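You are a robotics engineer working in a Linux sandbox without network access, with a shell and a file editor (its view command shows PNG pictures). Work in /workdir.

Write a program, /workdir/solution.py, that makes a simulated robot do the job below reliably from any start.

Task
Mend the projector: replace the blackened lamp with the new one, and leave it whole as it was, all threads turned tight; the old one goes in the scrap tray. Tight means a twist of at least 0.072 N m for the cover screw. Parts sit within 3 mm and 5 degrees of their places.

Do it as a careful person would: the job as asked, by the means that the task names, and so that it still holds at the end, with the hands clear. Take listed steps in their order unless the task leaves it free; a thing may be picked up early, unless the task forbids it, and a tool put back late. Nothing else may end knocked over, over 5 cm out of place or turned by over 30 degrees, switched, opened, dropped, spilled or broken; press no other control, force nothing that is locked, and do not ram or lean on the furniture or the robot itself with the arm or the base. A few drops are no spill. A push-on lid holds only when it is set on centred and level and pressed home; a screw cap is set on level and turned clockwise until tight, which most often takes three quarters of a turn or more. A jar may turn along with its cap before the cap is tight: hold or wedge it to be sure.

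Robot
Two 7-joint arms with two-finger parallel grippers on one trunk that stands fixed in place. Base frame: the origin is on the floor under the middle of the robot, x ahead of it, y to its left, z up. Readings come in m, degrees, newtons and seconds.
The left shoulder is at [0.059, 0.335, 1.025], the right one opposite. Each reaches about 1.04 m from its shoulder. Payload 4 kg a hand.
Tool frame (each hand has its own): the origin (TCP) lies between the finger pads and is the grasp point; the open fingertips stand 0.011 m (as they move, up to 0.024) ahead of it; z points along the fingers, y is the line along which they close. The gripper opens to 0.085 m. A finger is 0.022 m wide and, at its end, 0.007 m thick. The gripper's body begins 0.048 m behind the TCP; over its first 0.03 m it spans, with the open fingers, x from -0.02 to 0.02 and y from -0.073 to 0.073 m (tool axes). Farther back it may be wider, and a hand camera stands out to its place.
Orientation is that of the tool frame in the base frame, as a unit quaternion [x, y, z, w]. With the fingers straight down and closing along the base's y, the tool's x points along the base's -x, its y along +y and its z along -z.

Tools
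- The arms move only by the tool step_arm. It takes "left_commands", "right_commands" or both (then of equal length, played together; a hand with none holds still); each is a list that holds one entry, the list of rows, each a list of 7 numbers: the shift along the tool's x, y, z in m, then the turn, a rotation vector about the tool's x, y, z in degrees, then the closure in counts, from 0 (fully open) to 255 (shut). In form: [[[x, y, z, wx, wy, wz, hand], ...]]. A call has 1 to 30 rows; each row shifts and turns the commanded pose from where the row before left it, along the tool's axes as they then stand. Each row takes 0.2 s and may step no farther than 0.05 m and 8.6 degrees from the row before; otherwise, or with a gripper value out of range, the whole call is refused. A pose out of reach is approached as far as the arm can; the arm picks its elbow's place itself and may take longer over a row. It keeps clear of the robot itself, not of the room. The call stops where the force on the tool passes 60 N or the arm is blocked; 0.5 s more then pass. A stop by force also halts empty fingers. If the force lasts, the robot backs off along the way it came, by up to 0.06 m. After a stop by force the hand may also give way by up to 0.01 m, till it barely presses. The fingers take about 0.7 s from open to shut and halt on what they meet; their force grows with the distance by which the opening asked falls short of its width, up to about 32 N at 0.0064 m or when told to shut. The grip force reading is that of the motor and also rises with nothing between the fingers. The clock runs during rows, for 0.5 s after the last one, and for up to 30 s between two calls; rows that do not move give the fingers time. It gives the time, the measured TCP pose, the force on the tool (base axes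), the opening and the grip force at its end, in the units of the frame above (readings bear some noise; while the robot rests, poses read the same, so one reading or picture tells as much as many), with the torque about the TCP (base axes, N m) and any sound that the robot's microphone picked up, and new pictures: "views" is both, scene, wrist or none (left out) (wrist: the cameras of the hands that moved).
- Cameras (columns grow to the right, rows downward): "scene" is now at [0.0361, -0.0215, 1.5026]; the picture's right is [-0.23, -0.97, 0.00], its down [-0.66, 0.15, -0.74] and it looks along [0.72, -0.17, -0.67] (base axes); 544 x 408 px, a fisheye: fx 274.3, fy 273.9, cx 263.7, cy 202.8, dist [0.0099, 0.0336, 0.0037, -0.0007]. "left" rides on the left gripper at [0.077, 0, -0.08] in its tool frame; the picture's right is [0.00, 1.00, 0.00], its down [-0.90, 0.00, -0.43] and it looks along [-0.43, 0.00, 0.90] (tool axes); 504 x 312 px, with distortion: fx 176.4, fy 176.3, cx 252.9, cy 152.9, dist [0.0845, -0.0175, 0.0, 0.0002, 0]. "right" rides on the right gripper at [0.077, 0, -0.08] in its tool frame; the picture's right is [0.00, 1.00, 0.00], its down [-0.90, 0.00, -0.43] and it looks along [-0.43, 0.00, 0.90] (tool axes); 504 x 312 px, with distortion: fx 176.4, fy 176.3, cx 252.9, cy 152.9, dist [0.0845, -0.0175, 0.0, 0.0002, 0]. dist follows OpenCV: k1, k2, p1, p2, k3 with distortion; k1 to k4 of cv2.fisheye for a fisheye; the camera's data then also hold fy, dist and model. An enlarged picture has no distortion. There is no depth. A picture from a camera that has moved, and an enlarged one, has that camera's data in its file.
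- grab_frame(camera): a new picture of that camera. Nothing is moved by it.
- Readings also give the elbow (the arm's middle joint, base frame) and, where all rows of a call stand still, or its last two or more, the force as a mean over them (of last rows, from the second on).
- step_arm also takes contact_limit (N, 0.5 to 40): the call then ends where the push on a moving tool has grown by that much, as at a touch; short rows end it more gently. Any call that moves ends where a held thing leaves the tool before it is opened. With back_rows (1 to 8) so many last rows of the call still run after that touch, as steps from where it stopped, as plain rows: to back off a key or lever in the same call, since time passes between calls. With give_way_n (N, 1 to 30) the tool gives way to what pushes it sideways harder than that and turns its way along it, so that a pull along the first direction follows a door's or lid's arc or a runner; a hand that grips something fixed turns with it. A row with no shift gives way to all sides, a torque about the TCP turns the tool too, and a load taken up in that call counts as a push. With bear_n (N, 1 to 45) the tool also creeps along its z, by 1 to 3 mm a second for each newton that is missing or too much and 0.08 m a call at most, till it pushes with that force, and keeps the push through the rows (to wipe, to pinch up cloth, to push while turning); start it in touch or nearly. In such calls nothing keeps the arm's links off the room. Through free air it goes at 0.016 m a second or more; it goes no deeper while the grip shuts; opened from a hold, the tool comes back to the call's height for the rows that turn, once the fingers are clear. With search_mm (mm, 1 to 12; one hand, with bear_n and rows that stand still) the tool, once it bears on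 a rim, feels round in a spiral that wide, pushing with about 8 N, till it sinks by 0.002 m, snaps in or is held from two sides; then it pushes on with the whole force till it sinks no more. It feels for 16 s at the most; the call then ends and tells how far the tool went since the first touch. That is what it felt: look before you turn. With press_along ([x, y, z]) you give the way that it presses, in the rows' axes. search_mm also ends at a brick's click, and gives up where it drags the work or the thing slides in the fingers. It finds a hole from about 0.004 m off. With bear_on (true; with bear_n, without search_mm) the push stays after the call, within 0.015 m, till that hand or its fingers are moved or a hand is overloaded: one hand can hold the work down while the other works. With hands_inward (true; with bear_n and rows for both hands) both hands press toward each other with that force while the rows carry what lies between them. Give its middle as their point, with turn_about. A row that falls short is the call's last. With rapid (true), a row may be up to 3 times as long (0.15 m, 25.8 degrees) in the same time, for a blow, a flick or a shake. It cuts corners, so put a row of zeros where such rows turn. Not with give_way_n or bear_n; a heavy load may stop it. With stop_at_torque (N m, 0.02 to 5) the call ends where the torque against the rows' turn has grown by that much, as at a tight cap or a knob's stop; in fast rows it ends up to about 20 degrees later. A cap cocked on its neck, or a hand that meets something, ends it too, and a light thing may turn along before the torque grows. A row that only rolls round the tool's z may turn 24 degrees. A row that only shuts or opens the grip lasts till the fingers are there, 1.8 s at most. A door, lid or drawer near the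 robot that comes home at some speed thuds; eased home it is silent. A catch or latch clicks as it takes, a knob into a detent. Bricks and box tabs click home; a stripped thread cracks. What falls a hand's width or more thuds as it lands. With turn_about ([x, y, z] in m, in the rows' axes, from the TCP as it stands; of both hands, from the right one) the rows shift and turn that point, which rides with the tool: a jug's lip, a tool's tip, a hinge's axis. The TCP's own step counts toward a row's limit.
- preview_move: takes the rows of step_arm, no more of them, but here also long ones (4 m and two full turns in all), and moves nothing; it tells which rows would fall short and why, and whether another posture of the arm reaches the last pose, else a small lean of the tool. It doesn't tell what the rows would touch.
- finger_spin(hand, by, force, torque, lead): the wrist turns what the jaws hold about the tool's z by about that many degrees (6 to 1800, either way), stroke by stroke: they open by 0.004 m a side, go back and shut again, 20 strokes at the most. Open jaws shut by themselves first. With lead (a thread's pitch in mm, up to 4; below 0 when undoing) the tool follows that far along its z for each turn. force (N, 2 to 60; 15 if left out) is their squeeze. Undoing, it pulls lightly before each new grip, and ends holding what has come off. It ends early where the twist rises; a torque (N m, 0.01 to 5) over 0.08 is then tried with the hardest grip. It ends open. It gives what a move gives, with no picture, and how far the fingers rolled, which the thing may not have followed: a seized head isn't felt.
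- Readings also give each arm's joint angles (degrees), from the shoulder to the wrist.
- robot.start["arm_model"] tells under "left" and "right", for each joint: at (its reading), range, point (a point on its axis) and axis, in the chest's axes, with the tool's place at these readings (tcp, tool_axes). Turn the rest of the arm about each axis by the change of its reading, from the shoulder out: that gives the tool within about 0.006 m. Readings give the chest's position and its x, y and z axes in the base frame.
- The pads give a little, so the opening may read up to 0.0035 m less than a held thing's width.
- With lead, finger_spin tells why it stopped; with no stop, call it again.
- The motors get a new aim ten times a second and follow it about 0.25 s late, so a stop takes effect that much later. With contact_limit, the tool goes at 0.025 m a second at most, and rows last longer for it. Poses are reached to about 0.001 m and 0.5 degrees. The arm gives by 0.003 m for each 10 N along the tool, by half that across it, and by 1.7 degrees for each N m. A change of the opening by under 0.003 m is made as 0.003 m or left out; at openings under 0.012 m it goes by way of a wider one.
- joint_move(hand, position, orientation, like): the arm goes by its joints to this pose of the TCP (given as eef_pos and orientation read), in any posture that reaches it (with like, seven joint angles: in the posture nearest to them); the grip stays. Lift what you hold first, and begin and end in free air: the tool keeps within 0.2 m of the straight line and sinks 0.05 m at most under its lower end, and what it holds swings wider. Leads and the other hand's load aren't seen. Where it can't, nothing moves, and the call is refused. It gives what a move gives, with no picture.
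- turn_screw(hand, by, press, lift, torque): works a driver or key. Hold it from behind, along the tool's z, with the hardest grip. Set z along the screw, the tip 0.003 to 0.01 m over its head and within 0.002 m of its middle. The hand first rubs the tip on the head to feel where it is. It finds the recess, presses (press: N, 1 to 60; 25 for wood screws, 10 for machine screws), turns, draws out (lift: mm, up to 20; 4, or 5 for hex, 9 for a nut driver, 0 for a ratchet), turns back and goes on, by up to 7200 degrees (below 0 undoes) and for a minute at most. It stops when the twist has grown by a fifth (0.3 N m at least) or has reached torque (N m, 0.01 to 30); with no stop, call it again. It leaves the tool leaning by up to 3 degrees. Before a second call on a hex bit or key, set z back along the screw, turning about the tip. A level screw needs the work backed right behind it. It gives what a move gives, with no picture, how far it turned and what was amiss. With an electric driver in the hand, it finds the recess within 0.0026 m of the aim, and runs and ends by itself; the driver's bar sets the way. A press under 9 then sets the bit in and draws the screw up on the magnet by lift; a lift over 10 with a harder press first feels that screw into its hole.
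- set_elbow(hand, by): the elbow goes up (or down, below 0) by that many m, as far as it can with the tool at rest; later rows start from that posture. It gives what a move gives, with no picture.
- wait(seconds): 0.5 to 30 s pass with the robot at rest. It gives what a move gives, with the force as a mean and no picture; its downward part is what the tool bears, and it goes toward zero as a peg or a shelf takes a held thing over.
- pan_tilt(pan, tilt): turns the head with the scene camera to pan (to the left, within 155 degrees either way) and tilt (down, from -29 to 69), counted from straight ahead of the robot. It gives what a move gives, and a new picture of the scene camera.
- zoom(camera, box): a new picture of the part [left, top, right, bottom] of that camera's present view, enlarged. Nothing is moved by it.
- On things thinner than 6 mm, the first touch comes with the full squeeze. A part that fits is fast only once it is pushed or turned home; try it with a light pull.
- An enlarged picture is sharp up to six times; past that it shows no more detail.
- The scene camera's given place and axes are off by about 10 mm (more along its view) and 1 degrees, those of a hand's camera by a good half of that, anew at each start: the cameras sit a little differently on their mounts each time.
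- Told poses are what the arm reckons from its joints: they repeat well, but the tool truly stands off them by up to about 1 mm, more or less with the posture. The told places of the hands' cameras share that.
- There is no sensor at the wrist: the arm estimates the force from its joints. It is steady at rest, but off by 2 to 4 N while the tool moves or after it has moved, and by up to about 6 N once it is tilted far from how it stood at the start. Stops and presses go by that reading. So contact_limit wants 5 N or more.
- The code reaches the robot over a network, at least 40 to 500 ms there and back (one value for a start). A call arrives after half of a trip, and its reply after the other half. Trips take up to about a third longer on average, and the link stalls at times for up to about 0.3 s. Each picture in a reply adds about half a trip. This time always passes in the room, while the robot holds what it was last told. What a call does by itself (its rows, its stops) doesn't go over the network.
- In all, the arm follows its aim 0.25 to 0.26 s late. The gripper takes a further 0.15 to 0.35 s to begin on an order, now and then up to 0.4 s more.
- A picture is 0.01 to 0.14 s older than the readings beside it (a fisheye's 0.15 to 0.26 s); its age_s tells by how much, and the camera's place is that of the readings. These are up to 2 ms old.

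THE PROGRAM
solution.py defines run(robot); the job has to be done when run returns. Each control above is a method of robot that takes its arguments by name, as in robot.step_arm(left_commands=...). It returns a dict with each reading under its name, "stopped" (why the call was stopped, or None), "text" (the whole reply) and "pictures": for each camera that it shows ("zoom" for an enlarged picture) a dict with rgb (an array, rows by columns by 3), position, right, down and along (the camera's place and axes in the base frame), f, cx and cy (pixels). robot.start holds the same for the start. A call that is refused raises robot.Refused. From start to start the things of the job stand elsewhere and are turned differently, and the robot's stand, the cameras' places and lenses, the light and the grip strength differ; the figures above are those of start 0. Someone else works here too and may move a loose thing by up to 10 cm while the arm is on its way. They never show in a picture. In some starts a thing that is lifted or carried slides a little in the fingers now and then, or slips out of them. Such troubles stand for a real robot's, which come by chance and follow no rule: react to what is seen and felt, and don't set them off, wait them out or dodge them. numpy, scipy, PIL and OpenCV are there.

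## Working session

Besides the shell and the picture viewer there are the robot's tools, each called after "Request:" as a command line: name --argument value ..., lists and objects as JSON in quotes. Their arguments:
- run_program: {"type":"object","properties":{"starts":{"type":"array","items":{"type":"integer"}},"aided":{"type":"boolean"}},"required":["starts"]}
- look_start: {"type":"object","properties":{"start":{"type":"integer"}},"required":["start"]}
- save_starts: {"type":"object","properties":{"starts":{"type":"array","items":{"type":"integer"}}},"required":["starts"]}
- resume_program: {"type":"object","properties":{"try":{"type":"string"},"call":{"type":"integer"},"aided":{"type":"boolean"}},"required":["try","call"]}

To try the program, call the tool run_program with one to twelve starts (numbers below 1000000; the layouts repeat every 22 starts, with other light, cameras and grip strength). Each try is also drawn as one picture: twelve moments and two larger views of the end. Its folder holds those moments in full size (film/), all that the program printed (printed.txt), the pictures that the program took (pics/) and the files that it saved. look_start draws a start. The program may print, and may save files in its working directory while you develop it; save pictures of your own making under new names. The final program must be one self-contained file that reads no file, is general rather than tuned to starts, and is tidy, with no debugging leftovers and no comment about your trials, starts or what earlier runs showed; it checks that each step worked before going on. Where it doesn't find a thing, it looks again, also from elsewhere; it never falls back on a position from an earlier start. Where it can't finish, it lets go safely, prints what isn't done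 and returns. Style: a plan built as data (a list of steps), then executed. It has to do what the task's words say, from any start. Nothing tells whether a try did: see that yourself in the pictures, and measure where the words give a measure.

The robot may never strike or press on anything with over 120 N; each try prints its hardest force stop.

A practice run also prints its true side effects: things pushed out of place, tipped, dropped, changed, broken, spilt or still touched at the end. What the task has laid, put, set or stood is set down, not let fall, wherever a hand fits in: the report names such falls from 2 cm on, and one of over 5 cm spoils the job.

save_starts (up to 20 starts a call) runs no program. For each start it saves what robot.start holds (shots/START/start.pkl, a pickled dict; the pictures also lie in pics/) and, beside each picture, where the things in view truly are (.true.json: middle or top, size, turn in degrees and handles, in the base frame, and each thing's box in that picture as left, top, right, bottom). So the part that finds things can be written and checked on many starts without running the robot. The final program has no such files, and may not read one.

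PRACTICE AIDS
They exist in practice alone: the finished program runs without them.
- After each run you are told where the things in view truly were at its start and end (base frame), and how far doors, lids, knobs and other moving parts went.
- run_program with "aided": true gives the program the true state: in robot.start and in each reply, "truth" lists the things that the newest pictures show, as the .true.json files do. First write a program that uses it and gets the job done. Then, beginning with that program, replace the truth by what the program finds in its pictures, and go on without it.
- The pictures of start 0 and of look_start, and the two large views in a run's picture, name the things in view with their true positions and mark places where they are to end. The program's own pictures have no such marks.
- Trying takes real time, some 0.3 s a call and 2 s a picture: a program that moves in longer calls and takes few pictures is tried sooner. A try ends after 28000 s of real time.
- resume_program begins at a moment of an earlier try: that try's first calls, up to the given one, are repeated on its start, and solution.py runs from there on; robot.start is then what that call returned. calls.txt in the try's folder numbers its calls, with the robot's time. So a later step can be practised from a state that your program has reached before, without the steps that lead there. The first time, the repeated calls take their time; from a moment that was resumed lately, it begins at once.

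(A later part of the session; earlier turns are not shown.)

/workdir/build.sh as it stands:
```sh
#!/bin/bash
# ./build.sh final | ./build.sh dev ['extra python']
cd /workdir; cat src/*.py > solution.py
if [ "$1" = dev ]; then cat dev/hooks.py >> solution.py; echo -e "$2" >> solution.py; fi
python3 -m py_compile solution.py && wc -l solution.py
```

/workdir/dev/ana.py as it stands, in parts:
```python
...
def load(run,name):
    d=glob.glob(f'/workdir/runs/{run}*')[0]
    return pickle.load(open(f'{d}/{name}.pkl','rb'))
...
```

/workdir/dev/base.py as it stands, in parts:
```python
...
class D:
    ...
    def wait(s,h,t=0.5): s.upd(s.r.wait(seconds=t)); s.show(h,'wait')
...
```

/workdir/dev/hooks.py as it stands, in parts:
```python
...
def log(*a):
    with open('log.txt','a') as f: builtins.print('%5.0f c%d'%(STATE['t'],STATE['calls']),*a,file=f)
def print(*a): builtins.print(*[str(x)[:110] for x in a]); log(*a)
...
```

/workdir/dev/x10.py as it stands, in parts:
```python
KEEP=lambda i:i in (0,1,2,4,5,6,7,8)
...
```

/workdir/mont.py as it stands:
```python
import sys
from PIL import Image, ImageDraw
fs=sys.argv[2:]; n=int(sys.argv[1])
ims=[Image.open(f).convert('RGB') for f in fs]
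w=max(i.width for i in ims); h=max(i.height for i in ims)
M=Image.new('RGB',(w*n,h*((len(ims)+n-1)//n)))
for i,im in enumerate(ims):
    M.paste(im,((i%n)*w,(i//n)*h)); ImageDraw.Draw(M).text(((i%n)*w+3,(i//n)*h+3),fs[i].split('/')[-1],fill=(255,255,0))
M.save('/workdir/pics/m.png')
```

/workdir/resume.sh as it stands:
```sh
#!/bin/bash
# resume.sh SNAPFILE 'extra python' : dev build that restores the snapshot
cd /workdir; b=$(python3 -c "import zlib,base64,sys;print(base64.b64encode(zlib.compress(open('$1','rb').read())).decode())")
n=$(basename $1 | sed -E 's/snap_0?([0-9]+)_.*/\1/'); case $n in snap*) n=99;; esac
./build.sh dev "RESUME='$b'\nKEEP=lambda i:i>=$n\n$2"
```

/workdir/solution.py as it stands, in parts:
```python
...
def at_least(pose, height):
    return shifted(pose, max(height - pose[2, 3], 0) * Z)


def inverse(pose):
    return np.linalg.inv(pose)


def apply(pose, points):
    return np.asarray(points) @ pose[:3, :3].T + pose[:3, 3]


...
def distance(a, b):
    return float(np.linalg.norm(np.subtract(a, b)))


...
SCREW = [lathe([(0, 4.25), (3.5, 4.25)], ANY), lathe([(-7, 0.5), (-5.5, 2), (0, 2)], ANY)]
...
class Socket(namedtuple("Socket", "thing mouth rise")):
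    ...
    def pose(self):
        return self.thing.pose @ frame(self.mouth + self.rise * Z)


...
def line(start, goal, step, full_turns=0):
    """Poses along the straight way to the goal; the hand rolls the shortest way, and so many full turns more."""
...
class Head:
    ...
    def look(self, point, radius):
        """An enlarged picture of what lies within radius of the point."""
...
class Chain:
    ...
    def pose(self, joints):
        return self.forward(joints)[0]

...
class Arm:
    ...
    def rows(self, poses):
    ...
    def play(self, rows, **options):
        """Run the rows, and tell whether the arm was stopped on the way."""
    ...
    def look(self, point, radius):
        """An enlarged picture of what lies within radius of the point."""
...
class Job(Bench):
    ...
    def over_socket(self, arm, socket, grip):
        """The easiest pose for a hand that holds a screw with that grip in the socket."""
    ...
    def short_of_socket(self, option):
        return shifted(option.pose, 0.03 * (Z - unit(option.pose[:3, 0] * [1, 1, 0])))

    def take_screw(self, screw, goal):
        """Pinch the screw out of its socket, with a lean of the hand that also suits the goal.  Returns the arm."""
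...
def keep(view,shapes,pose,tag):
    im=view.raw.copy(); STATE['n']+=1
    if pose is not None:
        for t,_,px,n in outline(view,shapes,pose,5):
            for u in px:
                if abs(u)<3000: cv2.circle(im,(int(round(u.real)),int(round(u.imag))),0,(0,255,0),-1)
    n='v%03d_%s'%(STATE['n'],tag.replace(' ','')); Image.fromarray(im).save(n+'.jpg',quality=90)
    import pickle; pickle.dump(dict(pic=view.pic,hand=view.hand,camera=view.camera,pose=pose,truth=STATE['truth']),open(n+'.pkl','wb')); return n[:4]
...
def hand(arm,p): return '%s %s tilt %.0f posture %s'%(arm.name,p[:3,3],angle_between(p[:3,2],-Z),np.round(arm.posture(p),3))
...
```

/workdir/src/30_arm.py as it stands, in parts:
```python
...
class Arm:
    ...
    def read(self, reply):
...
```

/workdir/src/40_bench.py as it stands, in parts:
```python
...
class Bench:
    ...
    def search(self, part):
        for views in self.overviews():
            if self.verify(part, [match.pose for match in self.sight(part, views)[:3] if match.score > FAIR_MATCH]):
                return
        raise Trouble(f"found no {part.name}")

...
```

```bash
cd /workdir; python3 mont.py 3 runs/053_start1/v053_head.jpg runs/053_start12/v059_head.jpg runs/053_start13/v055_head.jpg runs/053_start17/v081_head.jpg runs/053_start21/v071_head.jpg runs/053_start6/v066_head.jpg; for s in 1 12 13 17 21 6; do echo == $s; grep -B12 "TROUBLE" runs/053_start$s/log.txt | sed -E 's/  +/ /g' | cut -c1-200; done
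```

```text
== 1
 470 c272 STEP 7 undo the second screw real 602
 470 c272 plan projector cost 0.0 left [0.5329 0.414 0.9075] tilt 0 posture [ 0.517 30.81 57.416 0. ]
 476 c276 examine left projector v051 score 0.98 [0.5624 0.3882 0.8075] d 0.21 err [ 0.7 -0.6 0.3] yaw -63.4/-62.0 tilt 0.0/0
 484 c279 left 26 {'contact_limit': 6} [0.5483, 0.4007, 0.9079] F [-0.1, -0.6, 0.6] T 0.06 w 0.0 g 22.2 j [-14, 33, -9, 89, 5, 59, -5] stopped in row 18 (left hand): the force on the tool changed by a
 491 c283 left 26 {'contact_limit': 6} [0.5329, 0.4144, 0.912] F [1.0, 0.1, 1.7] T 0.01 w 0.0 g 22.0 j [-16, 31, -8, 91, 5, 59, -4] stopped in row 13 (left hand): the force on the tool changed by as m
 588 c324 left 26 {'contact_limit': 6} [0.533, 0.4145, 0.9159] F [0.8, 0.0, 0.2] T 0.02 w 0.0 g 21.6 j [5, 31, 24, 92, -14, 60, 13] stopped in row 10 (left hand): the force on the tool changed by as m
 592 c327 spin 1 1 7 height 3.9 hold True seated 4.1
 592 c327 STEP 8 stand the second screw in its peg real 736
 592 c327 plan projector cost 2.1 left [0.5306 0.411 0.9101] tilt 30 posture [ 0.419 24.6 38.822 100.08 ]
 599 c331 ELBOW [53.4, 28.3, 59.2, 113.8, 1.4, 33.7, -58.4] [29.2, 20.5, 23.6, 113.1, 30.8, 38.4, -87.0] None
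 599 c332 examine left projector v052 score 0.98 [0.5626 0.3876 0.8075] d 0.24 err [-0.2 -1.3 0.3] yaw -63.2/-63.0 tilt 0.0/0
 599 c333 head v053 score 0.32 off [ 0.8 -0.7 0. ] true [([-2.6, 2.3, 0.1], -1.0, 37)]
 599 c333 TROUBLE the screw is not in its hole ['park_screw', 'move_screw', 'take_screw', 'check_socket']
== 12
 634 c362 right 21 {'contact_limit': 6} [0.5899, 0.0193, 0.9099] F [-0.3, 0.2, 1.1] T 0.09 w 0.0128 g 0.1 j [28, 38, -10, 82, 13, 41, -13] stopped in row 16 (right hand): the force on the tool changed
 635 c363 table 0.7401 was 0.7402
 637 c364 pinched w 0.0088 g 22.0 right [0.59 0.0191 0.9223] tilt 20 posture [ 0.565 37.273 42.353 -6.496]
 637 c364 plan pair of pegs cost 0.1 right [ 0.7776 -0.3586 0.7615] tilt 147 posture [ 1.007 121.278 147.153 94.017]
 644 c368 examine right pair of pegs v055 score 0.72 [ 0.7679 -0.3366 0.7601] d 0.15 err [-1.2 -0.7 0.1] yaw -84.0/-84.0
 652 c374 right 19 {'contact_limit': 6} [0.7706, -0.359, 0.7865] F [0.1, 0.2, 1.1] T 0.2 w 0.0088 g 21.9 j [-4, 56, -3, 69, 3, 35, 1] stopped in row 15 (right hand): the force on the tool changed by a
 652 c374 screw at [array([0.9, 0. , 2.8])] tilt 0.2
 658 c379 examine right pair of pegs v056 score 0.57 [ 0.7704 -0.3366 0.7601] d 0.15 err [ 1.3 -0.7 0.1] yaw -78.6/-84.0
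 666 c383 ELBOW [51.2, 51.7, 44.0, 90.3, 8.4, 31.9, -76.5] [33.7, 45.5, 12.7, 89.5, 46.8, 41.1, -105.7] None
 666 c384 examine right pair of pegs v057 score 0.73 [ 0.7673 -0.3352 0.7601] d 0.25 err [-1.8 0.7 0.1] yaw -84.1/-84.0
 666 c385 examine right pair of pegs v058 score 0.63 [ 0.7674 -0.3354 0.7601] d 0.25 err [-1.7 0.5 0.1] yaw -84.1/-84.0
 666 c386 head v059 score 0.44 off [ 1.9 -1.3 0. ] true [([-0.6, 0.2, 0.7], -25.0, 0)]
 666 c386 TROUBLE the screw is not in its hole ['park_screw', 'move_screw', 'check_socket']
== 13
 552 c297 right 21 {'contact_limit': 6} [0.7098, 0.0611, 0.911] F [2.2, 0.0, 1.8] T 0.18 w 0.0128 g 0.1 j [35, 55, 9, 47, -7, 58, -2] stopped in row 12 (right hand): the force on the tool changed by a
 554 c298 table 0.7412 was 0.7405
 556 c299 pinched w 0.0088 g 28.6 right [0.7091 0.0611 0.9229] tilt 20 posture [ 0.681 55.07 60.309 -6.709]
 556 c299 plan pair of pegs cost 0.2 right [ 0.7452 -0.2003 0.7627] tilt 156 posture [ 0.946 125.12 137.712 55.957]
 562 c303 examine right pair of pegs v051 score 0.67 [ 0.7364 -0.2232 0.7612] d 0.16 err [-0.9 -0.5 1.2] yaw -89.8/-89.0
 572 c309 right 19 {'contact_limit': 6} [0.7369, -0.2009, 0.7872] F [0.3, 0.7, -1.1] T -0.12 w 0.0088 g 28.7 j [13, 53, 6, 76, -13, 31, 14] stopped in row 15 (right hand): the force on the tool change
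 572 c309 screw at [array([ 0.4, -0.1, 2.4])] tilt 0.3
 578 c314 examine right pair of pegs v052 score 0.58 [ 0.7361 -0.2235 0.7612] d 0.16 err [-1.1 -0.8 1.2] yaw -89.5/-89.0
 588 c318 ELBOW [55.3, 63.6, 44.6, 59.7, 1.1, 66.1, -91.3] [42.6, 58.5, 12.0, 59.0, 31.6, 70.5, -108.3] None
 588 c319 examine right pair of pegs v053 score 0.74 [ 0.7358 -0.223 0.7612] d 0.25 err [-1.4 -0.3 1.2] yaw -88.9/-89.0
 588 c320 examine right pair of pegs v054 score 0.73 [ 0.7365 -0.2235 0.7612] d 0.25 err [-0.8 -0.8 1.2] yaw -89.1/-89.0
 588 c321 head v055 score 0.27 off [ 0.3 -1.1 0. ] true [([-0.4, 1.0, -0.4], 30.0, 0)]
 588 c321 TROUBLE the screw is not in its hole ['park_screw', 'move_screw', 'check_socket']
== 17
 965 c509 head v076 score 0.80 off [-0.9 -0.9 0. ] true [([0.2, 0.5, 0.1], -2.0, 0)]
 976 c516 right 21 {'contact_limit': 6} [0.6461, 0.0172, 0.9104] F [-1.2, -0.5, 0.3] T -0.08 w 0.0127 g 0.1 j [19, 46, -22, 70, 19, 48, -6] stopped in row 13 (right hand): the force on the tool change
 977 c517 table 0.7406 was 0.7404
 980 c518 pinched w 0.0087 g 41.5 right [0.6464 0.0172 0.9219] tilt 20 posture [ 0.609 43.288 48.037 7.614]
 980 c518 plan pair of pegs cost 0.1 right [ 0.7756 -0.3545 0.7621] tilt 144 posture [ 1.021 120.235 151.521 111.834]
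 986 c522 examine right pair of pegs v077 score 0.64 [ 0.7659 -0.3325 0.7606] d 0.16 err [-0.8 0.2 0.6] yaw -84.5/-87.0
 993 c526 right 19 {'contact_limit': 6} [0.7678, -0.3546, 0.7868] F [-0.8, 0.4, 1.0] T -0.32 w 0.0087 g 41.9 j [-7, 56, -10, 69, 14, 35, -8] stopped in row 12 (right hand): the force on the tool chang
 993 c526 screw at [array([0.3, 0.3, 2.6])] tilt 0.3
 1000 c531 examine right pair of pegs v078 score 0.59 [ 0.7663 -0.3344 0.7606] d 0.15 err [-0.3 -1.8 0.6] yaw -85.4/-87.0
 1006 c535 examine right pair of pegs v079 score 0.74 [ 0.7656 -0.3307 0.7606] d 0.25 err [-1.1 1.9 0.6] yaw -86.3/-87.0
 1006 c536 examine right pair of pegs v080 score 0.64 [ 0.7656 -0.3317 0.7606] d 0.25 err [-1.1 1. 0.6] yaw -86.3/-87.0
 1006 c537 head v081 score 0.21 off [-0.8 0.1 0. ] true [([2.8, -0.9, 0.2], -35.0, 0)]
 1006 c537 TROUBLE the screw is not in its hole ['park_screw', 'move_screw', 'check_socket']
== 21
 824 c455 right 21 {'contact_limit': 6} [0.6753, 0.1207, 0.9106] F [1.9, -0.1, 3.5] T 0.12 w 0.0132 g 0.1 j [36, 56, -2, 45, 3, 59, -4] stopped in row 14 (right hand): the force on the tool changed by
 826 c456 table 0.7408 was 0.7406
 828 c457 pinched w 0.0092 g 26.9 right [0.6756 0.1205 0.9229] tilt 20 posture [ 0.686 56.082 61.407 -3.377]
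 828 c457 plan pair of pegs cost 0.2 right [ 0.7602 -0.2433 0.7622] tilt 146 posture [ 1.01 120.852 151.023 106.792]
 834 c461 examine right pair of pegs v067 score 0.62 [ 0.7504 -0.2203 0.7608] d 0.15 err [-1.5 -0.2 0.8] yaw -85.5/-86.0
 842 c467 right 19 {'contact_limit': 6} [0.753, -0.2431, 0.7869] F [0.4, -1.1, 0.7] T 0.14 w 0.0092 g 27.0 j [9, 54, 3, 73, -2, 32, -4] stopped in row 13 (right hand): the force on the tool changed by
 842 c467 screw at [array([ 0.6, -0.1, 2.8])] tilt 0.3
 848 c472 examine right pair of pegs v068 score 0.58 [ 0.7503 -0.2212 0.7608] d 0.15 err [-1.5 -1.1 0.8] yaw -86.4/-86.0
 856 c476 ELBOW [60.3, 56.3, 44.6, 78.4, 5.2, 46.1, -82.8] [46.0, 50.6, 15.5, 77.6, 36.2, 52.3, -104.2] None
 856 c477 examine right pair of pegs v069 score 0.70 [ 0.7497 -0.2192 0.7608] d 0.25 err [-2.1 0.9 0.8] yaw -86.4/-86.0
 856 c478 examine right pair of pegs v070 score 0.69 [ 0.7504 -0.2199 0.7608] d 0.25 err [-1.5 0.2 0.8] yaw -87.7/-86.0
 856 c479 head v071 score 0.26 off [-0.4 -0. 0. ] true [([2.2, -0.5, -0.0], -23.0, 0)]
 856 c479 TROUBLE the screw is not in its hole ['park_screw', 'move_screw', 'check_socket']
== 6
 716 c389 examine right pair of pegs v057 score 0.69 [ 0.7677 -0.2319 0.7602] d 0.25 err [-0.9 1.7 0.2] yaw -87.2/-87.0
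 716 c390 examine right pair of pegs v058 score 0.60 [ 0.7674 -0.232 0.7602] d 0.25 err [-1.3 1.7 0.2] yaw -87.2/-87.0
 725 c397 sightings pair of pegs 3.5s v059 [(0.8, [0.766, -0.234, 0.754]), (0.67, [0.592, -0.097, 0.754]), (0.54, [0.617, -0.253, 0.754])] err [-2.5 -0.1 0.2] yaw -87.2/-87.0
 735 c400 examine right pair of pegs v060 score 0.72 [ 0.7681 -0.235 0.7602] d 0.25 err [-0.6 -1.3 0.2] yaw -87.3/-87.0
 735 c401 examine right pair of pegs v061 score 0.64 [ 0.7678 -0.2351 0.7602] d 0.25 err [-0.9 -1.4 0.2] yaw -87.3/-87.0
 744 c405 ELBOW [-26.7, 65.9, -46.4, 62.8, 3.0, 71.9, 102.9] [-14.4, 58.5, -14.1, 63.6, -25.9, 75.5, 120.7] None
 744 c406 examine right pair of pegs v062 score 0.42 [ 0.5936 -0.1007 0.7602] d 0.24 err [-175.1 133. 0.2] yaw -267.3/-87.0
 744 c407 examine right pair of pegs v063 score 0.27 [ 0.5935 -0.1004 0.7602] d 0.24 err [-175.2 133.2 0.2] yaw -267.3/-87.0
 755 c411 ELBOW [75.1, 48.9, 49.4, 106.9, 9.5, 32.0, -92.2] [55.1, 40.6, 16.7, 106.0, 46.1, 42.6, -124.5] None
 755 c412 examine right pair of pegs v064 score 0.28 [ 0.6121 -0.2579 0.7602] d 0.25 err [-156.5 -24.2 0.2] yaw -177.2/-87.0
 755 c413 examine right pair of pegs v065 score 0.28 [ 0.6173 -0.2576 0.7602] d 0.25 err [-151.3 -24. 0.2] yaw -177.3/-87.0
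 755 c414 head v066 score 0.00 off [0. 0. 0.] true [([1.2, 2.7, 0.6], -25.0, 0)]
 755 c414 TROUBLE the screw is not in its hole ['park_screw', 'move_screw', 'check_socket']
```

View /workdir/pics/m.png

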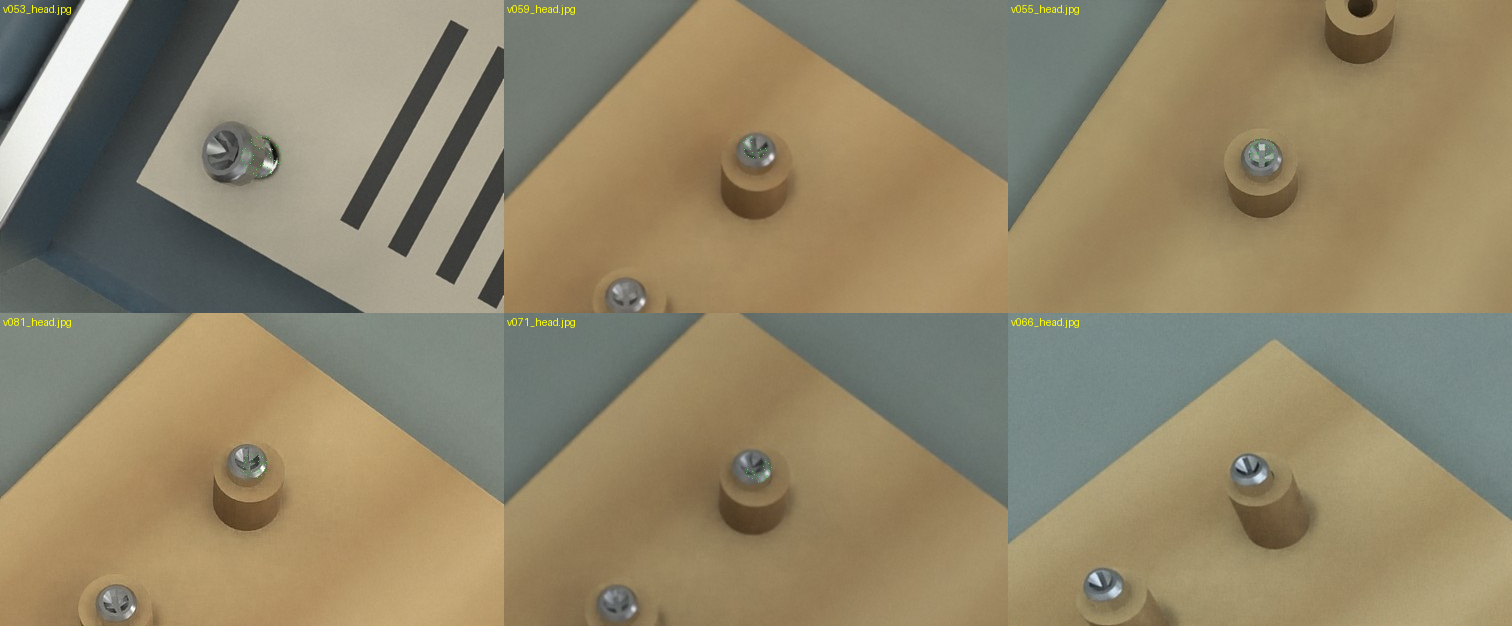

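```bash
cd /workdir; cat > dev/slips.py <<'E'
import glob,re
tot=0
for f in sorted(glob.glob('runs/0[3-9]*_start*/log.txt')):
    L=open(f).read().split('\n'); lifts=[]; ev=[]
    for l in L:
        m=re.match(r'\s*(\d+) c(\d+)\s+(.*)',l)
        if not m: continue
        t,c,s=int(m[1]),int(m[2]),m[3]
        if s.startswith('taken'): 
            n=s[6:s.index(' w ')]
            lifts.append((t,n))
        if s.startswith('pinched'): lifts.append((t,'screw'))
        if 'TROUBLE' in s and 'slipped' in s and lifts: ev.append('OUT %s lift#%d +%ds t=%d'%(lifts[-1][1],len(lifts),t-lifts[-1][0],t))
        m=re.search(r'^grip (.*?) v\d+ sc ([\d.]+) moved \[(.*?)\] turn \[(.*?)\]',s)
        if m and lifts:
            mv=[float(x) for x in m[3].split()]; tr=[float(x) for x in m[4].split()]
            if sum(x*x for x in mv)**.5>4: ev.append('slide %s lift#%d +%ds %s %s'%(m[1],len(lifts),t-lifts[-1][0],mv,tr))
    if lifts: print(f[5:-8],len(lifts),'|',' ; '.join(ev)[:230])
E
python3 dev/slips.py
```

```text
030_start0 1 | 
030_start1 2 | 
030_start2 2 | 
031_start0 1 | 
033_start0 1 | 
034_start0 11 | 
034_start13 5 | 
035_start10 4 | slide heat shield lift#3 +5s [-14.7, 0.0, -10.6] [-0.2, -21.9, 0.2]
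035_start13 2 | 
035_start16 3 | 
035_start19 7 | slide cover lift#2 +7s [-0.3, 0.0, 6.2] [-0.0, -0.2, -0.0] ; slide new lamp lift#5 +7s [-11.3, 0.7, 7.9] [-0.4, -15.1, -0.7]
035_start2 4 | slide cover lift#2 +6s [-0.2, -0.2, 5.6] [0.2, -0.2, -0.0]
035_start20 4 | slide blackened lamp lift#4 +6s [-9.4, -0.1, -4.4] [0.1, -12.1, 0.2]
035_start21 2 | 
035_start3 2 | slide screwdriver lift#2 +31s [-8.8, 0.7, 15.1] [-0.0, -11.7, 0.2] ; slide screwdriver lift#2 +56s [-4.5, -0.1, 3.8] [0.1, -3.8, -0.2]
035_start6 4 | slide cover lift#3 +6s [4.7, 0.6, 7.5] [-0.8, 18.3, -1.6]
037_start10 1 | 
037_start22 1 | slide screwdriver lift#1 +103s [1.5, 0.5, -4.2] [-0.1, 3.1, 0.4]
037_start3 1 | 
040_start1 10 | slide screwdriver lift#8 +0s [-4.7, -3.1, 6.7] [0.1, -6.1, -2.7] ; slide screwdriver lift#8 +9s [3.0, -0.3, -3.7] [0.0, 3.4, -0.5] ; OUT screwdriver lift#10 +62s t=626
040_start10 6 | slide new lamp lift#1 +10s [-2.7, 0.1, 3.2] [0.0, 2.6, 0.1]
040_start16 2 | 
040_start18 4 | slide new lamp lift#1 +0s [-3.5, 0.2, 2.6] [-0.0, 5.9, -0.1]
040_start20 4 | 
040_start3 2 | 
040_start6 7 | 
041_start1 1 | slide screwdriver lift#1 +221s [2.3, -0.4, -5.3] [-0.0, 5.1, -0.6] ; slide screwdriver lift#1 +259s [1.6, -0.5, -4.5] [0.0, 4.0, -0.4] ; slide screwdriver lift#1 +381s [-1.8, 0.6, 4.5] [0.0, -3.6, 0.4]
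042_start1 2 | 
042_start13 2 | 
042_start16 2 | 
042_start18 2 | 
042_start2 4 | slide new lamp lift#1 +0s [-5.4, 1.1, 6.1] [-0.0, -2.3, 0.6] ; slide screwdriver lift#3 +142s [-2.3, -0.1, 3.5] [-0.0, -3.6, -0.1]
042_start20 3 | slide screwdriver lift#3 +44s [-2.2, -0.3, 3.4] [-0.1, -3.2, -0.2] ; slide screwdriver lift#3 +56s [2.5, -0.1, -3.8] [0.0, 3.5, -0.1] ; slide screwdriver lift#3 +148s [-3.7, 0.0, 5.8] [0.0, -6.1, 0.1] ; slide screwdriver lift#3 +1
042_start5 2 | slide screwdriver lift#1 +70s [-1.6, -0.3, 4.3] [-0.0, -3.4, -0.3] ; slide screwdriver lift#1 +102s [-3.0, -0.2, 6.4] [-0.0, -5.1, -0.2] ; slide screwdriver lift#1 +252s [-2.2, 0.2, 4.0] [-0.0, -2.4, 0.1]
042_start6 2 | slide screwdriver lift#2 +61s [1.2, 0.7, -5.0] [-0.1, 3.5, 0.5] ; OUT screwdriver lift#2 +93s t=282
044_start0 9 | 
044_start1 4 | slide cover lift#3 +9s [0.1, 0.1, 4.8] [-0.1, 0.0, -0.2] ; OUT heat shield lift#4 +3s t=627
044_start10 14 | slide new lamp lift#1 +0s [-3.5, 0.7, 3.9] [0.0, 6.3, -0.8] ; slide screwdriver lift#5 +0s [3.6, -0.6, -5.5] [0.0, 6.2, -0.3] ; slide screwdriver lift#13 +0s [3.0, 0.1, -7.0] [-0.0, 6.3, 0.2]
044_start13 5 | 
044_start16 12 | 
044_start18 10 | slide screwdriver lift#5 +0s [-3.2, -2.0, 1.5] [0.0, -1.7, -1.2] ; slide screwdriver lift#9 +0s [5.4, -1.8, -7.4] [0.2, 7.6, -1.3] ; slide screwdriver lift#10 +0s [-3.9, 1.2, 4.1] [-0.0, -4.2, 1.1]
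044_start19 9 | 
044_start20 2 | 
044_start21 12 | 
044_start5 9 | 
044_start6 15 | OUT screwdriver lift#14 +29s t=1617 ; slide screwdriver lift#15 +0s [6.1, 12.2, -7.7] [-0.6, 0.3, 10.6]
047_start0 8 | 
047_start1 14 | slide screwdriver lift#1 +26s [-3.8, -0.7, 4.8] [-0.1, -5.3, -0.9] ; slide screwdriver lift#1 +53s [5.1, 0.8, -7.4] [-0.1, 6.2, 0.9] ; slide screwdriver lift#1 +76s [-4.6, -0.5, 7.4] [0.1, -5.6, -0.7] ; slide screwdriver lift#3 +2
047_start12 9 | OUT screwdriver lift#3 +340s t=632 ; slide cover lift#4 +8s [0.1, 0.0, 4.3] [0.0, -0.1, -0.1] ; slide heat shield lift#8 +0s [2.1, 0.3, -5.4] [0.1, -0.0, -0.7] ; slide heat shield lift#8 +8s [-2.1, -0.0, 5.4] [-0.1, -0.0, -1.3] ; 
047_start13 11 | 
047_start18 12 | slide screwdriver lift#12 +41s [-5.6, 0.4, 16.0] [0.0, 3.3, -0.6]
047_start19 3 | OUT screwdriver lift#3 +13s t=366
047_start2 6 | slide new lamp lift#1 +0s [-5.7, 0.0, 7.2] [-0.1, -1.7, 3.9] ; OUT screwdriver lift#6 +6s t=450
047_start20 4 | 
047_start21 13 | 
047_start3 10 | slide screwdriver lift#10 +29s [-1.7, -0.9, 3.6] [-0.0, -4.1, -0.9]
047_start5 10 | slide screwdriver lift#10 +0s [0.4, -0.5, -4.5] [0.0, 2.6, -0.2]
047_start8 11 | 
048_start0 1 | 
049_start0 8 | 
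049_start10 11 | slide new lamp lift#1 +8s [-2.7, -0.1, 3.6] [-0.0, 9.1, 0.5] ; slide new lamp lift#2 +12s [-2.8, 0.0, 3.7] [-0.0, -7.2, -0.0] ; slide cover lift#5 +8s [-0.3, 0.1, 4.8] [-0.1, 0.1, -0.0] ; slide cover lift#11 +23s [-5.1, -0.5, 19.6
049_start11 10 | slide heat shield lift#9 +0s [2.0, 0.0, -5.7] [-0.0, -0.0, 0.4] ; slide heat shield lift#9 +7s [-2.1, 0.0, 5.6] [0.2, -0.0, -0.7]
049_start14 8 | 
049_start15 8 | 
049_start16 8 | slide screwdriver lift#1 +27s [-1.9, 0.0, 4.2] [-0.0, -5.2, -0.3]
049_start17 13 | 
049_start20 10 | 
049_start4 8 | slide screwdriver lift#1 +28s [-2.3, -0.4, 3.6] [-0.1, -3.2, -0.3] ; slide cover lift#3 +0s [-0.8, -0.5, 5.5] [0.1, 0.2, 0.4] ; slide cover lift#8 +39s [0.6, 0.0, 6.0] [-0.1, 0.5, 0.3]
049_start6 8 | slide cover lift#4 +8s [0.2, 0.1, 5.7] [-0.1, -0.1, 0.0] ; OUT heat shield lift#8 +52s t=942
049_start7 10 | slide screwdriver lift#1 +63s [-2.5, -1.5, 5.8] [-0.0, -5.6, -1.1]
049_start9 8 | 
050_start0 3 | 
050_start10 9 | OUT screwdriver lift#1 +6s t=176 ; slide screwdriver lift#4 +9s [-1.8, 0.5, 4.1] [0.0, -2.9, 0.1] ; OUT screwdriver lift#5 +4s t=432
050_start11 3 | slide screwdriver lift#2 +28s [-1.1, 0.1, 4.3] [0.0, -3.8, -0.0]
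050_start14 6 | 
050_start15 3 | 
050_start16 3 | 
050_start17 4 | 
050_start20 3 | 
050_start4 3 | 
050_start6 4 | 
050_start7 3 | 
050_start9 3 | 
052_start0 5 | 
052_start10 1 | OUT screwdriver lift#1 +16s t=200
052_start18 4 | 
052_start6 8 | 
053_start1 3 | 
053_start10 14 | slide cover lift#7 +9s [-0.1, -0.1, 6.4] [0.1, -0.1, 0.3] ; slide cover lift#12 +7s [-0.1, 0.2, 4.6] [-0.1, -0.2, -0.1] ; OUT screw lift#14 +34s t=1407
053_start12 5 | 
053_start13 4 | 
053_start16 14 | slide screwdriver lift#2 +8s [-2.6, 0.2, 6.1] [0.0, -5.3, -0.0] ; slide heat shield lift#9 +8s [-0.6, 0.0, 5.6] [-0.0, 0.0, -0.6] ; slide cover lift#10 +6s [-0.1, -0.2, 4.9] [0.2, -0.2, 0.1]
053_start17 9 | 
053_start18 6 | slide screwdriver lift#3 +24s [-2.4, -0.1, 3.7] [-0.1, -4.6, -0.3] ; slide screwdriver lift#4 +29s [-3.9, 0.4, 4.9] [-0.0, -4.1, 0.3] ; OUT screw lift#6 +23s t=801
053_start19 4 | slide screwdriver lift#1 +62s [-5.2, 0.4, 7.6] [0.1, -8.7, 0.2] ; slide screwdriver lift#1 +75s [4.5, -0.1, -6.8] [0.0, 7.0, 0.0] ; OUT screw lift#4 +7s t=697
053_start2 16 | slide new lamp lift#1 +0s [-6.4, -0.0, 7.6] [-0.1, -1.5, 3.1]
053_start20 16 | slide screwdriver lift#3 +64s [2.3, -0.2, -4.0] [0.0, 3.2, -0.3]
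053_start21 7 | 
053_start6 5 | slide screwdriver lift#3 +29s [-2.4, -0.5, 3.8] [-0.0, -3.9, -0.5]
```

```bash
cd /workdir; ls runs/053_start19/snap* runs/053_start18/snap_08*; cat dev/x10.py; cat > dev/x11.py <<'E'
VERBOSE=True; KEEP=lambda i:False
def EXPERIMENT(job):
    s=job.screws[1]; arm=job.take_screw(s,s.peg)
    def show(tag):
        P=arm.pose@arm.grip; v=arm.look(P[:3,3],0.012)
        T=[t for t in STATE['truth'].get('cover screw',[]) if distance(t['centre'],P[:3,3])<.03]
        log('  held',tag,keep(v,SCREW,v.hand@arm.grip,'held'),'w',arm.opening,[((apply(inverse(arm.pose),t['centre'])*1000).round(1),t['tilt']) for t in T],'exp',(apply(arm.grip,-.00175*Z)*1000).round(1))
    show('start')
    goal=job.short_of_socket(job.over_socket(arm,s.peg,arm.grip))
    up=at_least(arm.pose,job.table+.25)
    for a,b in((arm.pose,up),(up,at_least(goal,job.table+.25)),(at_least(goal,job.table+.25),goal)):
        ps=line(a,b,.035)
        for i in range(0,len(ps),3):
            arm.play(arm.rows(ps[i:i+3])); show('move')
    for k in range(10): arm.read(arm.robot.wait(seconds=2)); show('wait')
E
./resume.sh runs/053_start19/snap_08_c317.pkl; cat dev/x11.py >> solution.py; python3 -m py_compile solution.py
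```

```text
runs/053_start18/snap_08_c412.pkl
runs/053_start18/snap_08_c445.pkl
runs/053_start19/snap_00_c0.pkl
runs/053_start19/snap_01_c8.pkl
runs/053_start19/snap_02_c71.pkl
runs/053_start19/snap_03_c71.pkl
runs/053_start19/snap_04_c71.pkl
runs/053_start19/snap_05_c181.pkl
runs/053_start19/snap_06_c233.pkl
runs/053_start19/snap_07_c261.pkl
runs/053_start19/snap_08_c317.pkl
runs/053_start19/snap_08_c339.pkl
runs/053_start19/snap_trouble_c335.pkl
KEEP=lambda i:i in (0,1,2,4,5,6,7,8)
def EXPERIMENT(s):
    if s.screws[1].socket is not s.screws[1].peg: return
    for k in range(2):
        for n,screw in enumerate(s.screws):
            log('ROUND',k,n); s.fit_screw(n)
            if k==1: log('  spin',s.spin(screw,TIGHTEN,[STROKE]*2)); s.spin(screw,LOOSEN,[STROKE]*3)
        for n,screw in enumerate(s.screws):
            log('ROUND',k,n); s.park_screw(n)
2031 solution.py
```

Request:
resume_program --try "053_start19" --call 317 --aided true

```text
start 19: the program ran to its end; ended at 705 s after 28 calls; force stops 0; side effects: none; picture: runs/054_start19/film.png
truly, at the start (base frame, m): projector middle [0.599, 0.03, 0.81], turned -111.0 degrees; lamp middle [0.824, -0.186, 0.768], turned 0.0 degrees; lamp cover middle [0.577, -0.026, 0.843], turned -111.0 degrees; scrap tray top [0.712, 0.265, 0.744], turned -92.0 degrees
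truly, at the end (base frame, m): projector middle [0.598, 0.03, 0.81], turned -112.0 degrees; lamp middle [0.824, -0.186, 0.768], turned 0.0 degrees; lamp cover middle [0.576, -0.026, 0.843], turned -112.0 degrees; cover screw middle [0.751, -0.306, 0.759], turned -17.0 degrees; cover screw middle [0.711, -0.353, 0.752], turned -87.0 degrees; scrap tray top [0.712, 0.265, 0.744], turned -92.0 degrees; projector board middle [0.667, -0.255, 0.75], turned -90.0 degrees; stubby screwdriver middle [0.671, -0.194, 0.764], turned -91.0 degrees; scrap tray middle [0.712, 0.265, 0.752], turned -92.0 degrees
The projector is mended.
CRASH Trouble('the cover screw slipped out of the fingers')
```

```bash
cd /workdir; sed -E 's/  +/ /g' runs/054_start19/log.txt | cut -c1-220 | head -60; python3 mont.py 3 runs/054_start19/v*_held.jpg
```

```text
 660 c318 The projector is mended.
 660 c318 plan projector cost 0.2 right [0.5765 0.0141 0.9097] tilt 20 posture [ 0.548 36.432 38.888 6.926]
 662 c319 left 3 {} [0.5762, 0.014, 0.9896] F [-1.1, -1.1, -0.1] T 0.04 w 0.0851 g 0.0 j [45, 46, 34, 52, -24, 88, 13] 
 666 c320 left 16 {} [0.4879, 0.4059, 1.0497] F [0.2, -1.5, 0.3] T 0.11 w 0.0851 g 0.1 j [2, 18, 17, 85, -5, 78, 159] 
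 670 c321 right 15 {} [0.5528, -0.0043, 0.9898] F [-0.2, 0.4, 1.1] T -0.1 w 0.0851 g 0.1 j [11, 32, -35, 84, 23, 51, -12] 
 671 c322 right 3 {} [0.553, -0.0046, 0.9389] F [1.0, -0.3, 0.8] T 0.1 w 0.0851 g 0.1 j [12, 35, -32, 89, 25, 43, -14] 
 671 c323 examine right projector v001 score 0.97 [ 0.5759 -0.0257 0.8071] d 0.24 err [ 0.3 -0.6 -0.1] yaw -112.1/-112.0 tilt 0.0/0
 671 c324 head v002 score 0.73 off [-0.6 -0.1 0. ] true [([0.9, 0.4, 0.6], 7.0, 0)]
 675 c325 right 1 {} [0.5531, -0.0047, 0.9392] F [1.1, -0.4, 0.8] T 0.11 w 0.0129 g 0.0 j [12, 35, -32, 89, 25, 43, -14] 
 676 c326 right 2 {} [0.5743, 0.0135, 0.9242] F [0.9, 2.2, 1.4] T -0.04 w 0.0129 g 0.0 j [15, 39, -30, 84, 26, 44, -15] 
 677 c327 right 2 {'contact_limit': 12} [0.5755, 0.0136, 0.9186] F [-0.1, 0.6, -0.8] T -0.07 w 0.0129 g 0.0 j [15, 39, -30, 84, 27, 42, -15] 
 678 c328 right 2 {'contact_limit': 12} [0.5756, 0.0139, 0.9174] F [0.2, 0.4, -0.2] T 0.03 w 0.0129 g 0.1 j [15, 39, -30, 84, 27, 42, -15] 
 680 c329 right 2 {'contact_limit': 12} [0.5752, 0.0132, 0.9176] F [-0.6, 1.3, 0.2] T -0.02 w 0.0129 g 0.1 j [16, 39, -30, 84, 27, 43, -16] 
 681 c330 right 2 {'contact_limit': 12} [0.5752, 0.0143, 0.9178] F [0.2, 0.8, 1.5] T 0.02 w 0.0129 g 0.1 j [15, 39, -30, 85, 27, 42, -16] 
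 685 c331 right 21 {'contact_limit': 6} [0.5751, 0.014, 0.9098] F [-0.6, 2.3, 0.9] T -0.1 w 0.0129 g 0.0 j [15, 40, -31, 86, 29, 41, -17] stopped in row 17 (right hand): the force on the tool changed by as mu 
 691 c332 right 1 {} [0.5756, 0.014, 0.9099] F [-1.8, -0.4, 1.3] T -0.13 w 0.0092 g 17.1 j [14, 40, -31, 85, 28, 42, -16] 
 691 c332 table 0.7400 was 0.7399
 693 c333 right 7 {'contact_limit': 20} [0.5756, 0.0137, 0.9213] F [0.8, 0.2, 0.8] T 0.03 w 0.0092 g 16.7 j [14, 39, -32, 84, 28, 43, -16] 
 693 c333 pinched w 0.0092 g 16.7 right [0.5756 0.0137 0.9213] tilt 20 posture [ 0.55 35.436 40.197 6.809]
 693 c334 held start v003 w 0.0092 [(array([-7.9, 0.1, 23. ]), 0)] exp [-9.3 0. 23.6]
 695 c335 right 2 {} [0.5748, 0.0145, 0.9912] F [0.4, 2.0, 1.0] T -0.11 w 0.0092 g 16.7 j [13, 35, -34, 78, 24, 53, -12] 
 695 c336 held move v004 w 0.0092 [(array([-8.3, -0.2, 23.8]), 0)] exp [-9.3 0. 23.6]
 697 c337 right 3 {} [0.6117, -0.0773, 0.99] F [0.7, 0.4, 1.5] T 0.05 w 0.0092 g 17.2 j [6, 33, -31, 79, 22, 53, -12] 
 697 c338 held move v005 w 0.0092 [(array([-8.4, 0.7, 23.6]), 1)] exp [-9.3 0. 23.6]
 699 c339 right 3 {} [0.6488, -0.1674, 0.9889] F [1.8, 1.7, -0.3] T -0.02 w 0.0092 g 17.1 j [-3, 34, -31, 78, 21, 54, -11] 
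 699 c340 held move v006 w 0.0092 [(array([-8.1, 0.8, 23.5]), 1)] exp [-9.3 0. 23.6]
 701 c341 right 3 {} [0.6848, -0.2592, 0.9907] F [0.9, 0.4, 1.2] T -0.09 w 0.0092 g 16.5 j [-9, 36, -27, 74, 19, 55, -10] 
 701 c342 held move v007 w 0.0092 [(array([-8.2, -0.1, 24.3]), 1)] exp [-9.3 0. 23.6]
 703 c343 right 3 {} [0.7202, -0.3489, 0.9906] F [0.8, 0.7, 0.1] T -0.04 w 0.0092 g 17.6 j [-14, 39, -23, 68, 18, 56, -11] 
 703 c344 held move v008 w 0.0092 [(array([-7.8, 1.2, 23.4]), 0)] exp [-9.3 0. 23.6]
 705 c345 right 3 {} [0.7209, -0.3491, 0.9031] F [-0.7, 0.9, 0.5] T -0.12 w 0.0 g 30.0 j [-14, 43, -22, 76, 22, 44, -14] stopped in row 3 (right hand): the held thing left the tool; the comma heard: thud
 705 c345 Traceback (most recent call last):
 File "solution.py", line 2025, in run
 if EXPERIMENT: EXPERIMENT(STATE['job'])
 ~~~~~~~~~~^^^^^^^^^^^^^^
 File "solution.py", line 2045, in EXPERIMENT
 arm.play(arm.rows(ps[i:i+3])); show('move')
 ~~~~~~~~^^^^^^^^^^^^^^^^^^^^^
 File "solution.py", line 768, in play
 self.read(reply)
 ~~~~~~~~~^^^^^^^
 File "solution.py", line 678, in read
 raise Trouble(f"the {self.give_up().name} slipped out of the fingers")
<run_path>.Trouble: the cover screw slipped out of the fingers

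 705 c345 END real 611
```

View /workdir/pics/m.png

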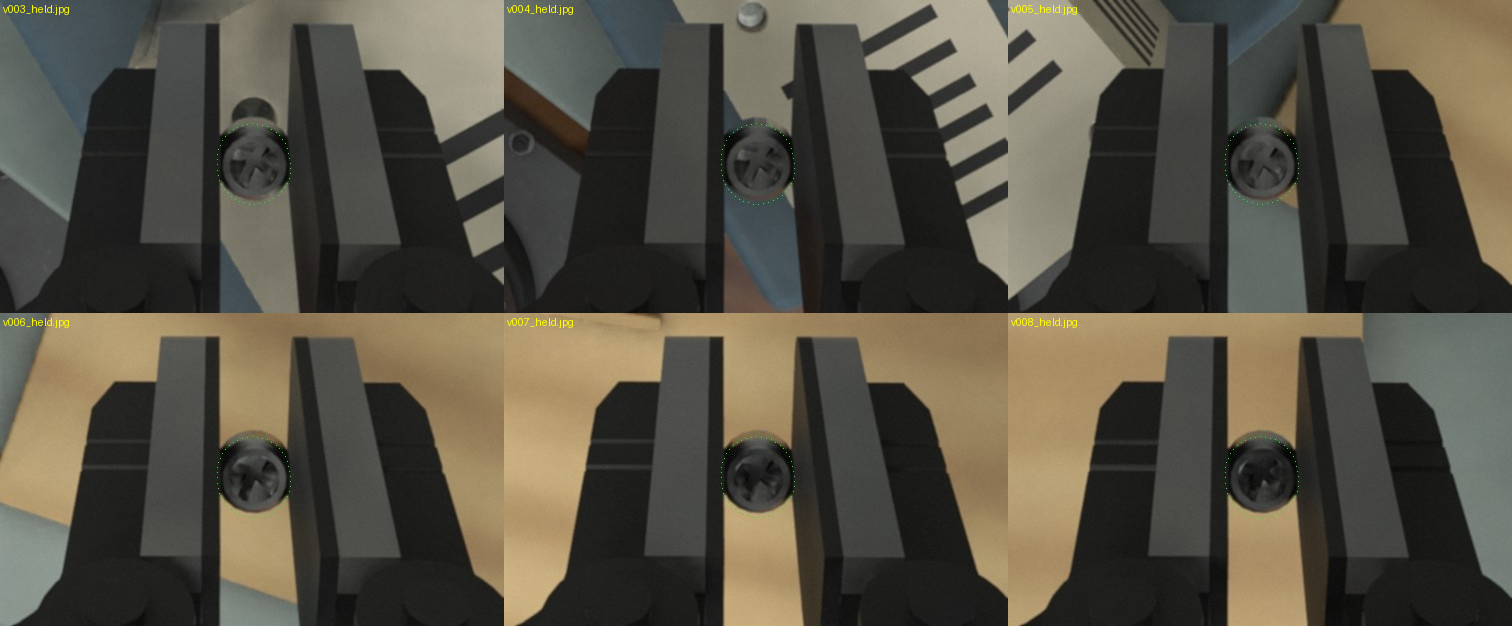

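```bash
cd /workdir; grep -H "screw at" runs/05[23]_*/log.txt | sed 's/runs.//; s/.log.txt://; s/array//' | cut -c1-100 | awk '{printf "%s\n",$0}' | head -60; python3 - <<'E'
import pickle
d=pickle.load(open('runs/053_start1/v053_head.pkl','rb'))
print(d['truth']['cover screw']); print(d['truth'].keys())
E
ls runs/054_start19; tail -5 runs/054_start19/calls.txt
```

```text
052_start0  480 c259   screw at [([-0. ,  0.1,  2. ])] tilt 0.2
052_start0  686 c351   screw at [([ 0.2, -0.7,  1.8])] tilt 0.4
052_start0  730 c379   screw at [([-0.2,  0.7,  0.6])] tilt 0.2
052_start18  451 c259   screw at [([-0.3,  0.6,  5.4])] tilt 0.1
052_start18  482 c270   screw at [([-0.2,  0.1,  5.4])] tilt 0.4
052_start6  518 c296   screw at [([ 0.2, -0.1,  3.9])] tilt 0.3
052_start6  697 c383   screw at [([-0.5,  0.1,  3.6])] tilt 0.1
052_start6  737 c413   screw at [([-0.3, -0.2,  0.5])] tilt 0.1
052_start6  775 c438   screw at [([0. , 0.4, 0.9])] tilt 0.2
052_start6  813 c468   screw at [([ 0.4, -0.4,  6.7])] tilt 0.1
053_start1  464 c266   screw at [([ 0.2, -0.3,  3.6])] tilt 0.3
053_start10  619 c341   screw at [([ 0.9, -0.1,  2.4])] tilt 0.7
053_start10  788 c426   screw at [([0.4, 0.1, 2.4])] tilt 0.3
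053_start10 1168 c669   screw at [([-0.7,  0.8,  1. ])] tilt 0.3
053_start10 1390 c788   screw at [([-0.2, -0.2,  3.8])] tilt 0.2
053_start12  479 c287   screw at [([0.9, 0. , 2.6])] tilt 0.6
053_start12  652 c374   screw at [([0.9, 0. , 2.8])] tilt 0.2
053_start13  572 c309   screw at [([ 0.4, -0.1,  2.4])] tilt 0.3
053_start16  455 c263   screw at [([0.9, 0.1, 2.7])] tilt 0.4
053_start16  650 c368   screw at [([ 0.6, -0.2,  2.3])] tilt 0.3
053_start16 1009 c602   screw at [([-0.2, -0.5,  0.3])] tilt 0.0
053_start16 1227 c719   screw at [([0.2, 0.2, 0.4])] tilt 0.2
053_start17  805 c441   screw at [([-0.4, -0.1,  2.5])] tilt 0.4
053_start17  993 c526   screw at [([0.3, 0.3, 2.6])] tilt 0.3
053_start18  583 c331   screw at [([ 0.6, -0.4,  2.8])] tilt 0.3
053_start19  506 c255   screw at [([0.6, 0.3, 2.9])] tilt 0.1
053_start2  603 c332   screw at [([0.6, 0.5, 2.7])] tilt 0.3
053_start2  790 c420   screw at [([0.2, 0.1, 2.9])] tilt 0.3
053_start2 1174 c656   screw at [([0.2, 0.7, 0.3])] tilt 0.1
053_start2 1414 c779   screw at [([-1.7, -2.3, -0.1])] tilt 0.5
053_start20  695 c335   screw at [([0.1, 0.2, 2.9])] tilt 0.3
053_start20  892 c418   screw at [([ 0.2, -0.1,  2.6])] tilt 0.2
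053_start20 1342 c662   screw at [([ 0.5, -0.3,  3.4])] tilt 0.5
053_start20 1613 c777   screw at [([-0.2,  0.1,  0.3])] tilt 0.2
053_start21  664 c380   screw at [([0.4, 0.1, 2.6])] tilt 0.1
053_start21  842 c467   screw at [([ 0.6, -0.1,  2.8])] tilt 0.3
053_start6  523 c292   screw at [([0.6, 0. , 2.8])] tilt 0.1
053_start6  702 c379   screw at [([0.2, 0.4, 2.4])] tilt 0.1
[{'name': 'cover screw', 'centre': [0.531, 0.415, 0.885], 'size': [0.009, 0.009, 0.01], 'yaw': -1.0, 'tilt': 37, 'foot_top_z': [0.877, 0.893]}]
dict_keys(['projector', 'lamp', 'lamp cover', 'cover screw', 'stubby screwdriver', 'scrap tray', 'projector board'])
calls.txt
film
film.png
log.txt
pics
printed.txt
solution.py
v001_projector.jpg
v001_projector.pkl
v002_head.jpg
v002_head.pkl
v003_held.jpg
v003_held.pkl
v004_held.jpg
v004_held.pkl
v005_held.jpg
v005_held.pkl
v006_held.jpg
v006_held.pkl
v007_held.jpg
v007_held.pkl
v008_held.jpg
v008_held.pkl
341 701.0 s step_arm
342 701.4 s zoom
343 702.9 s step_arm
344 703.3 s zoom
345 704.9 s step_arm
```

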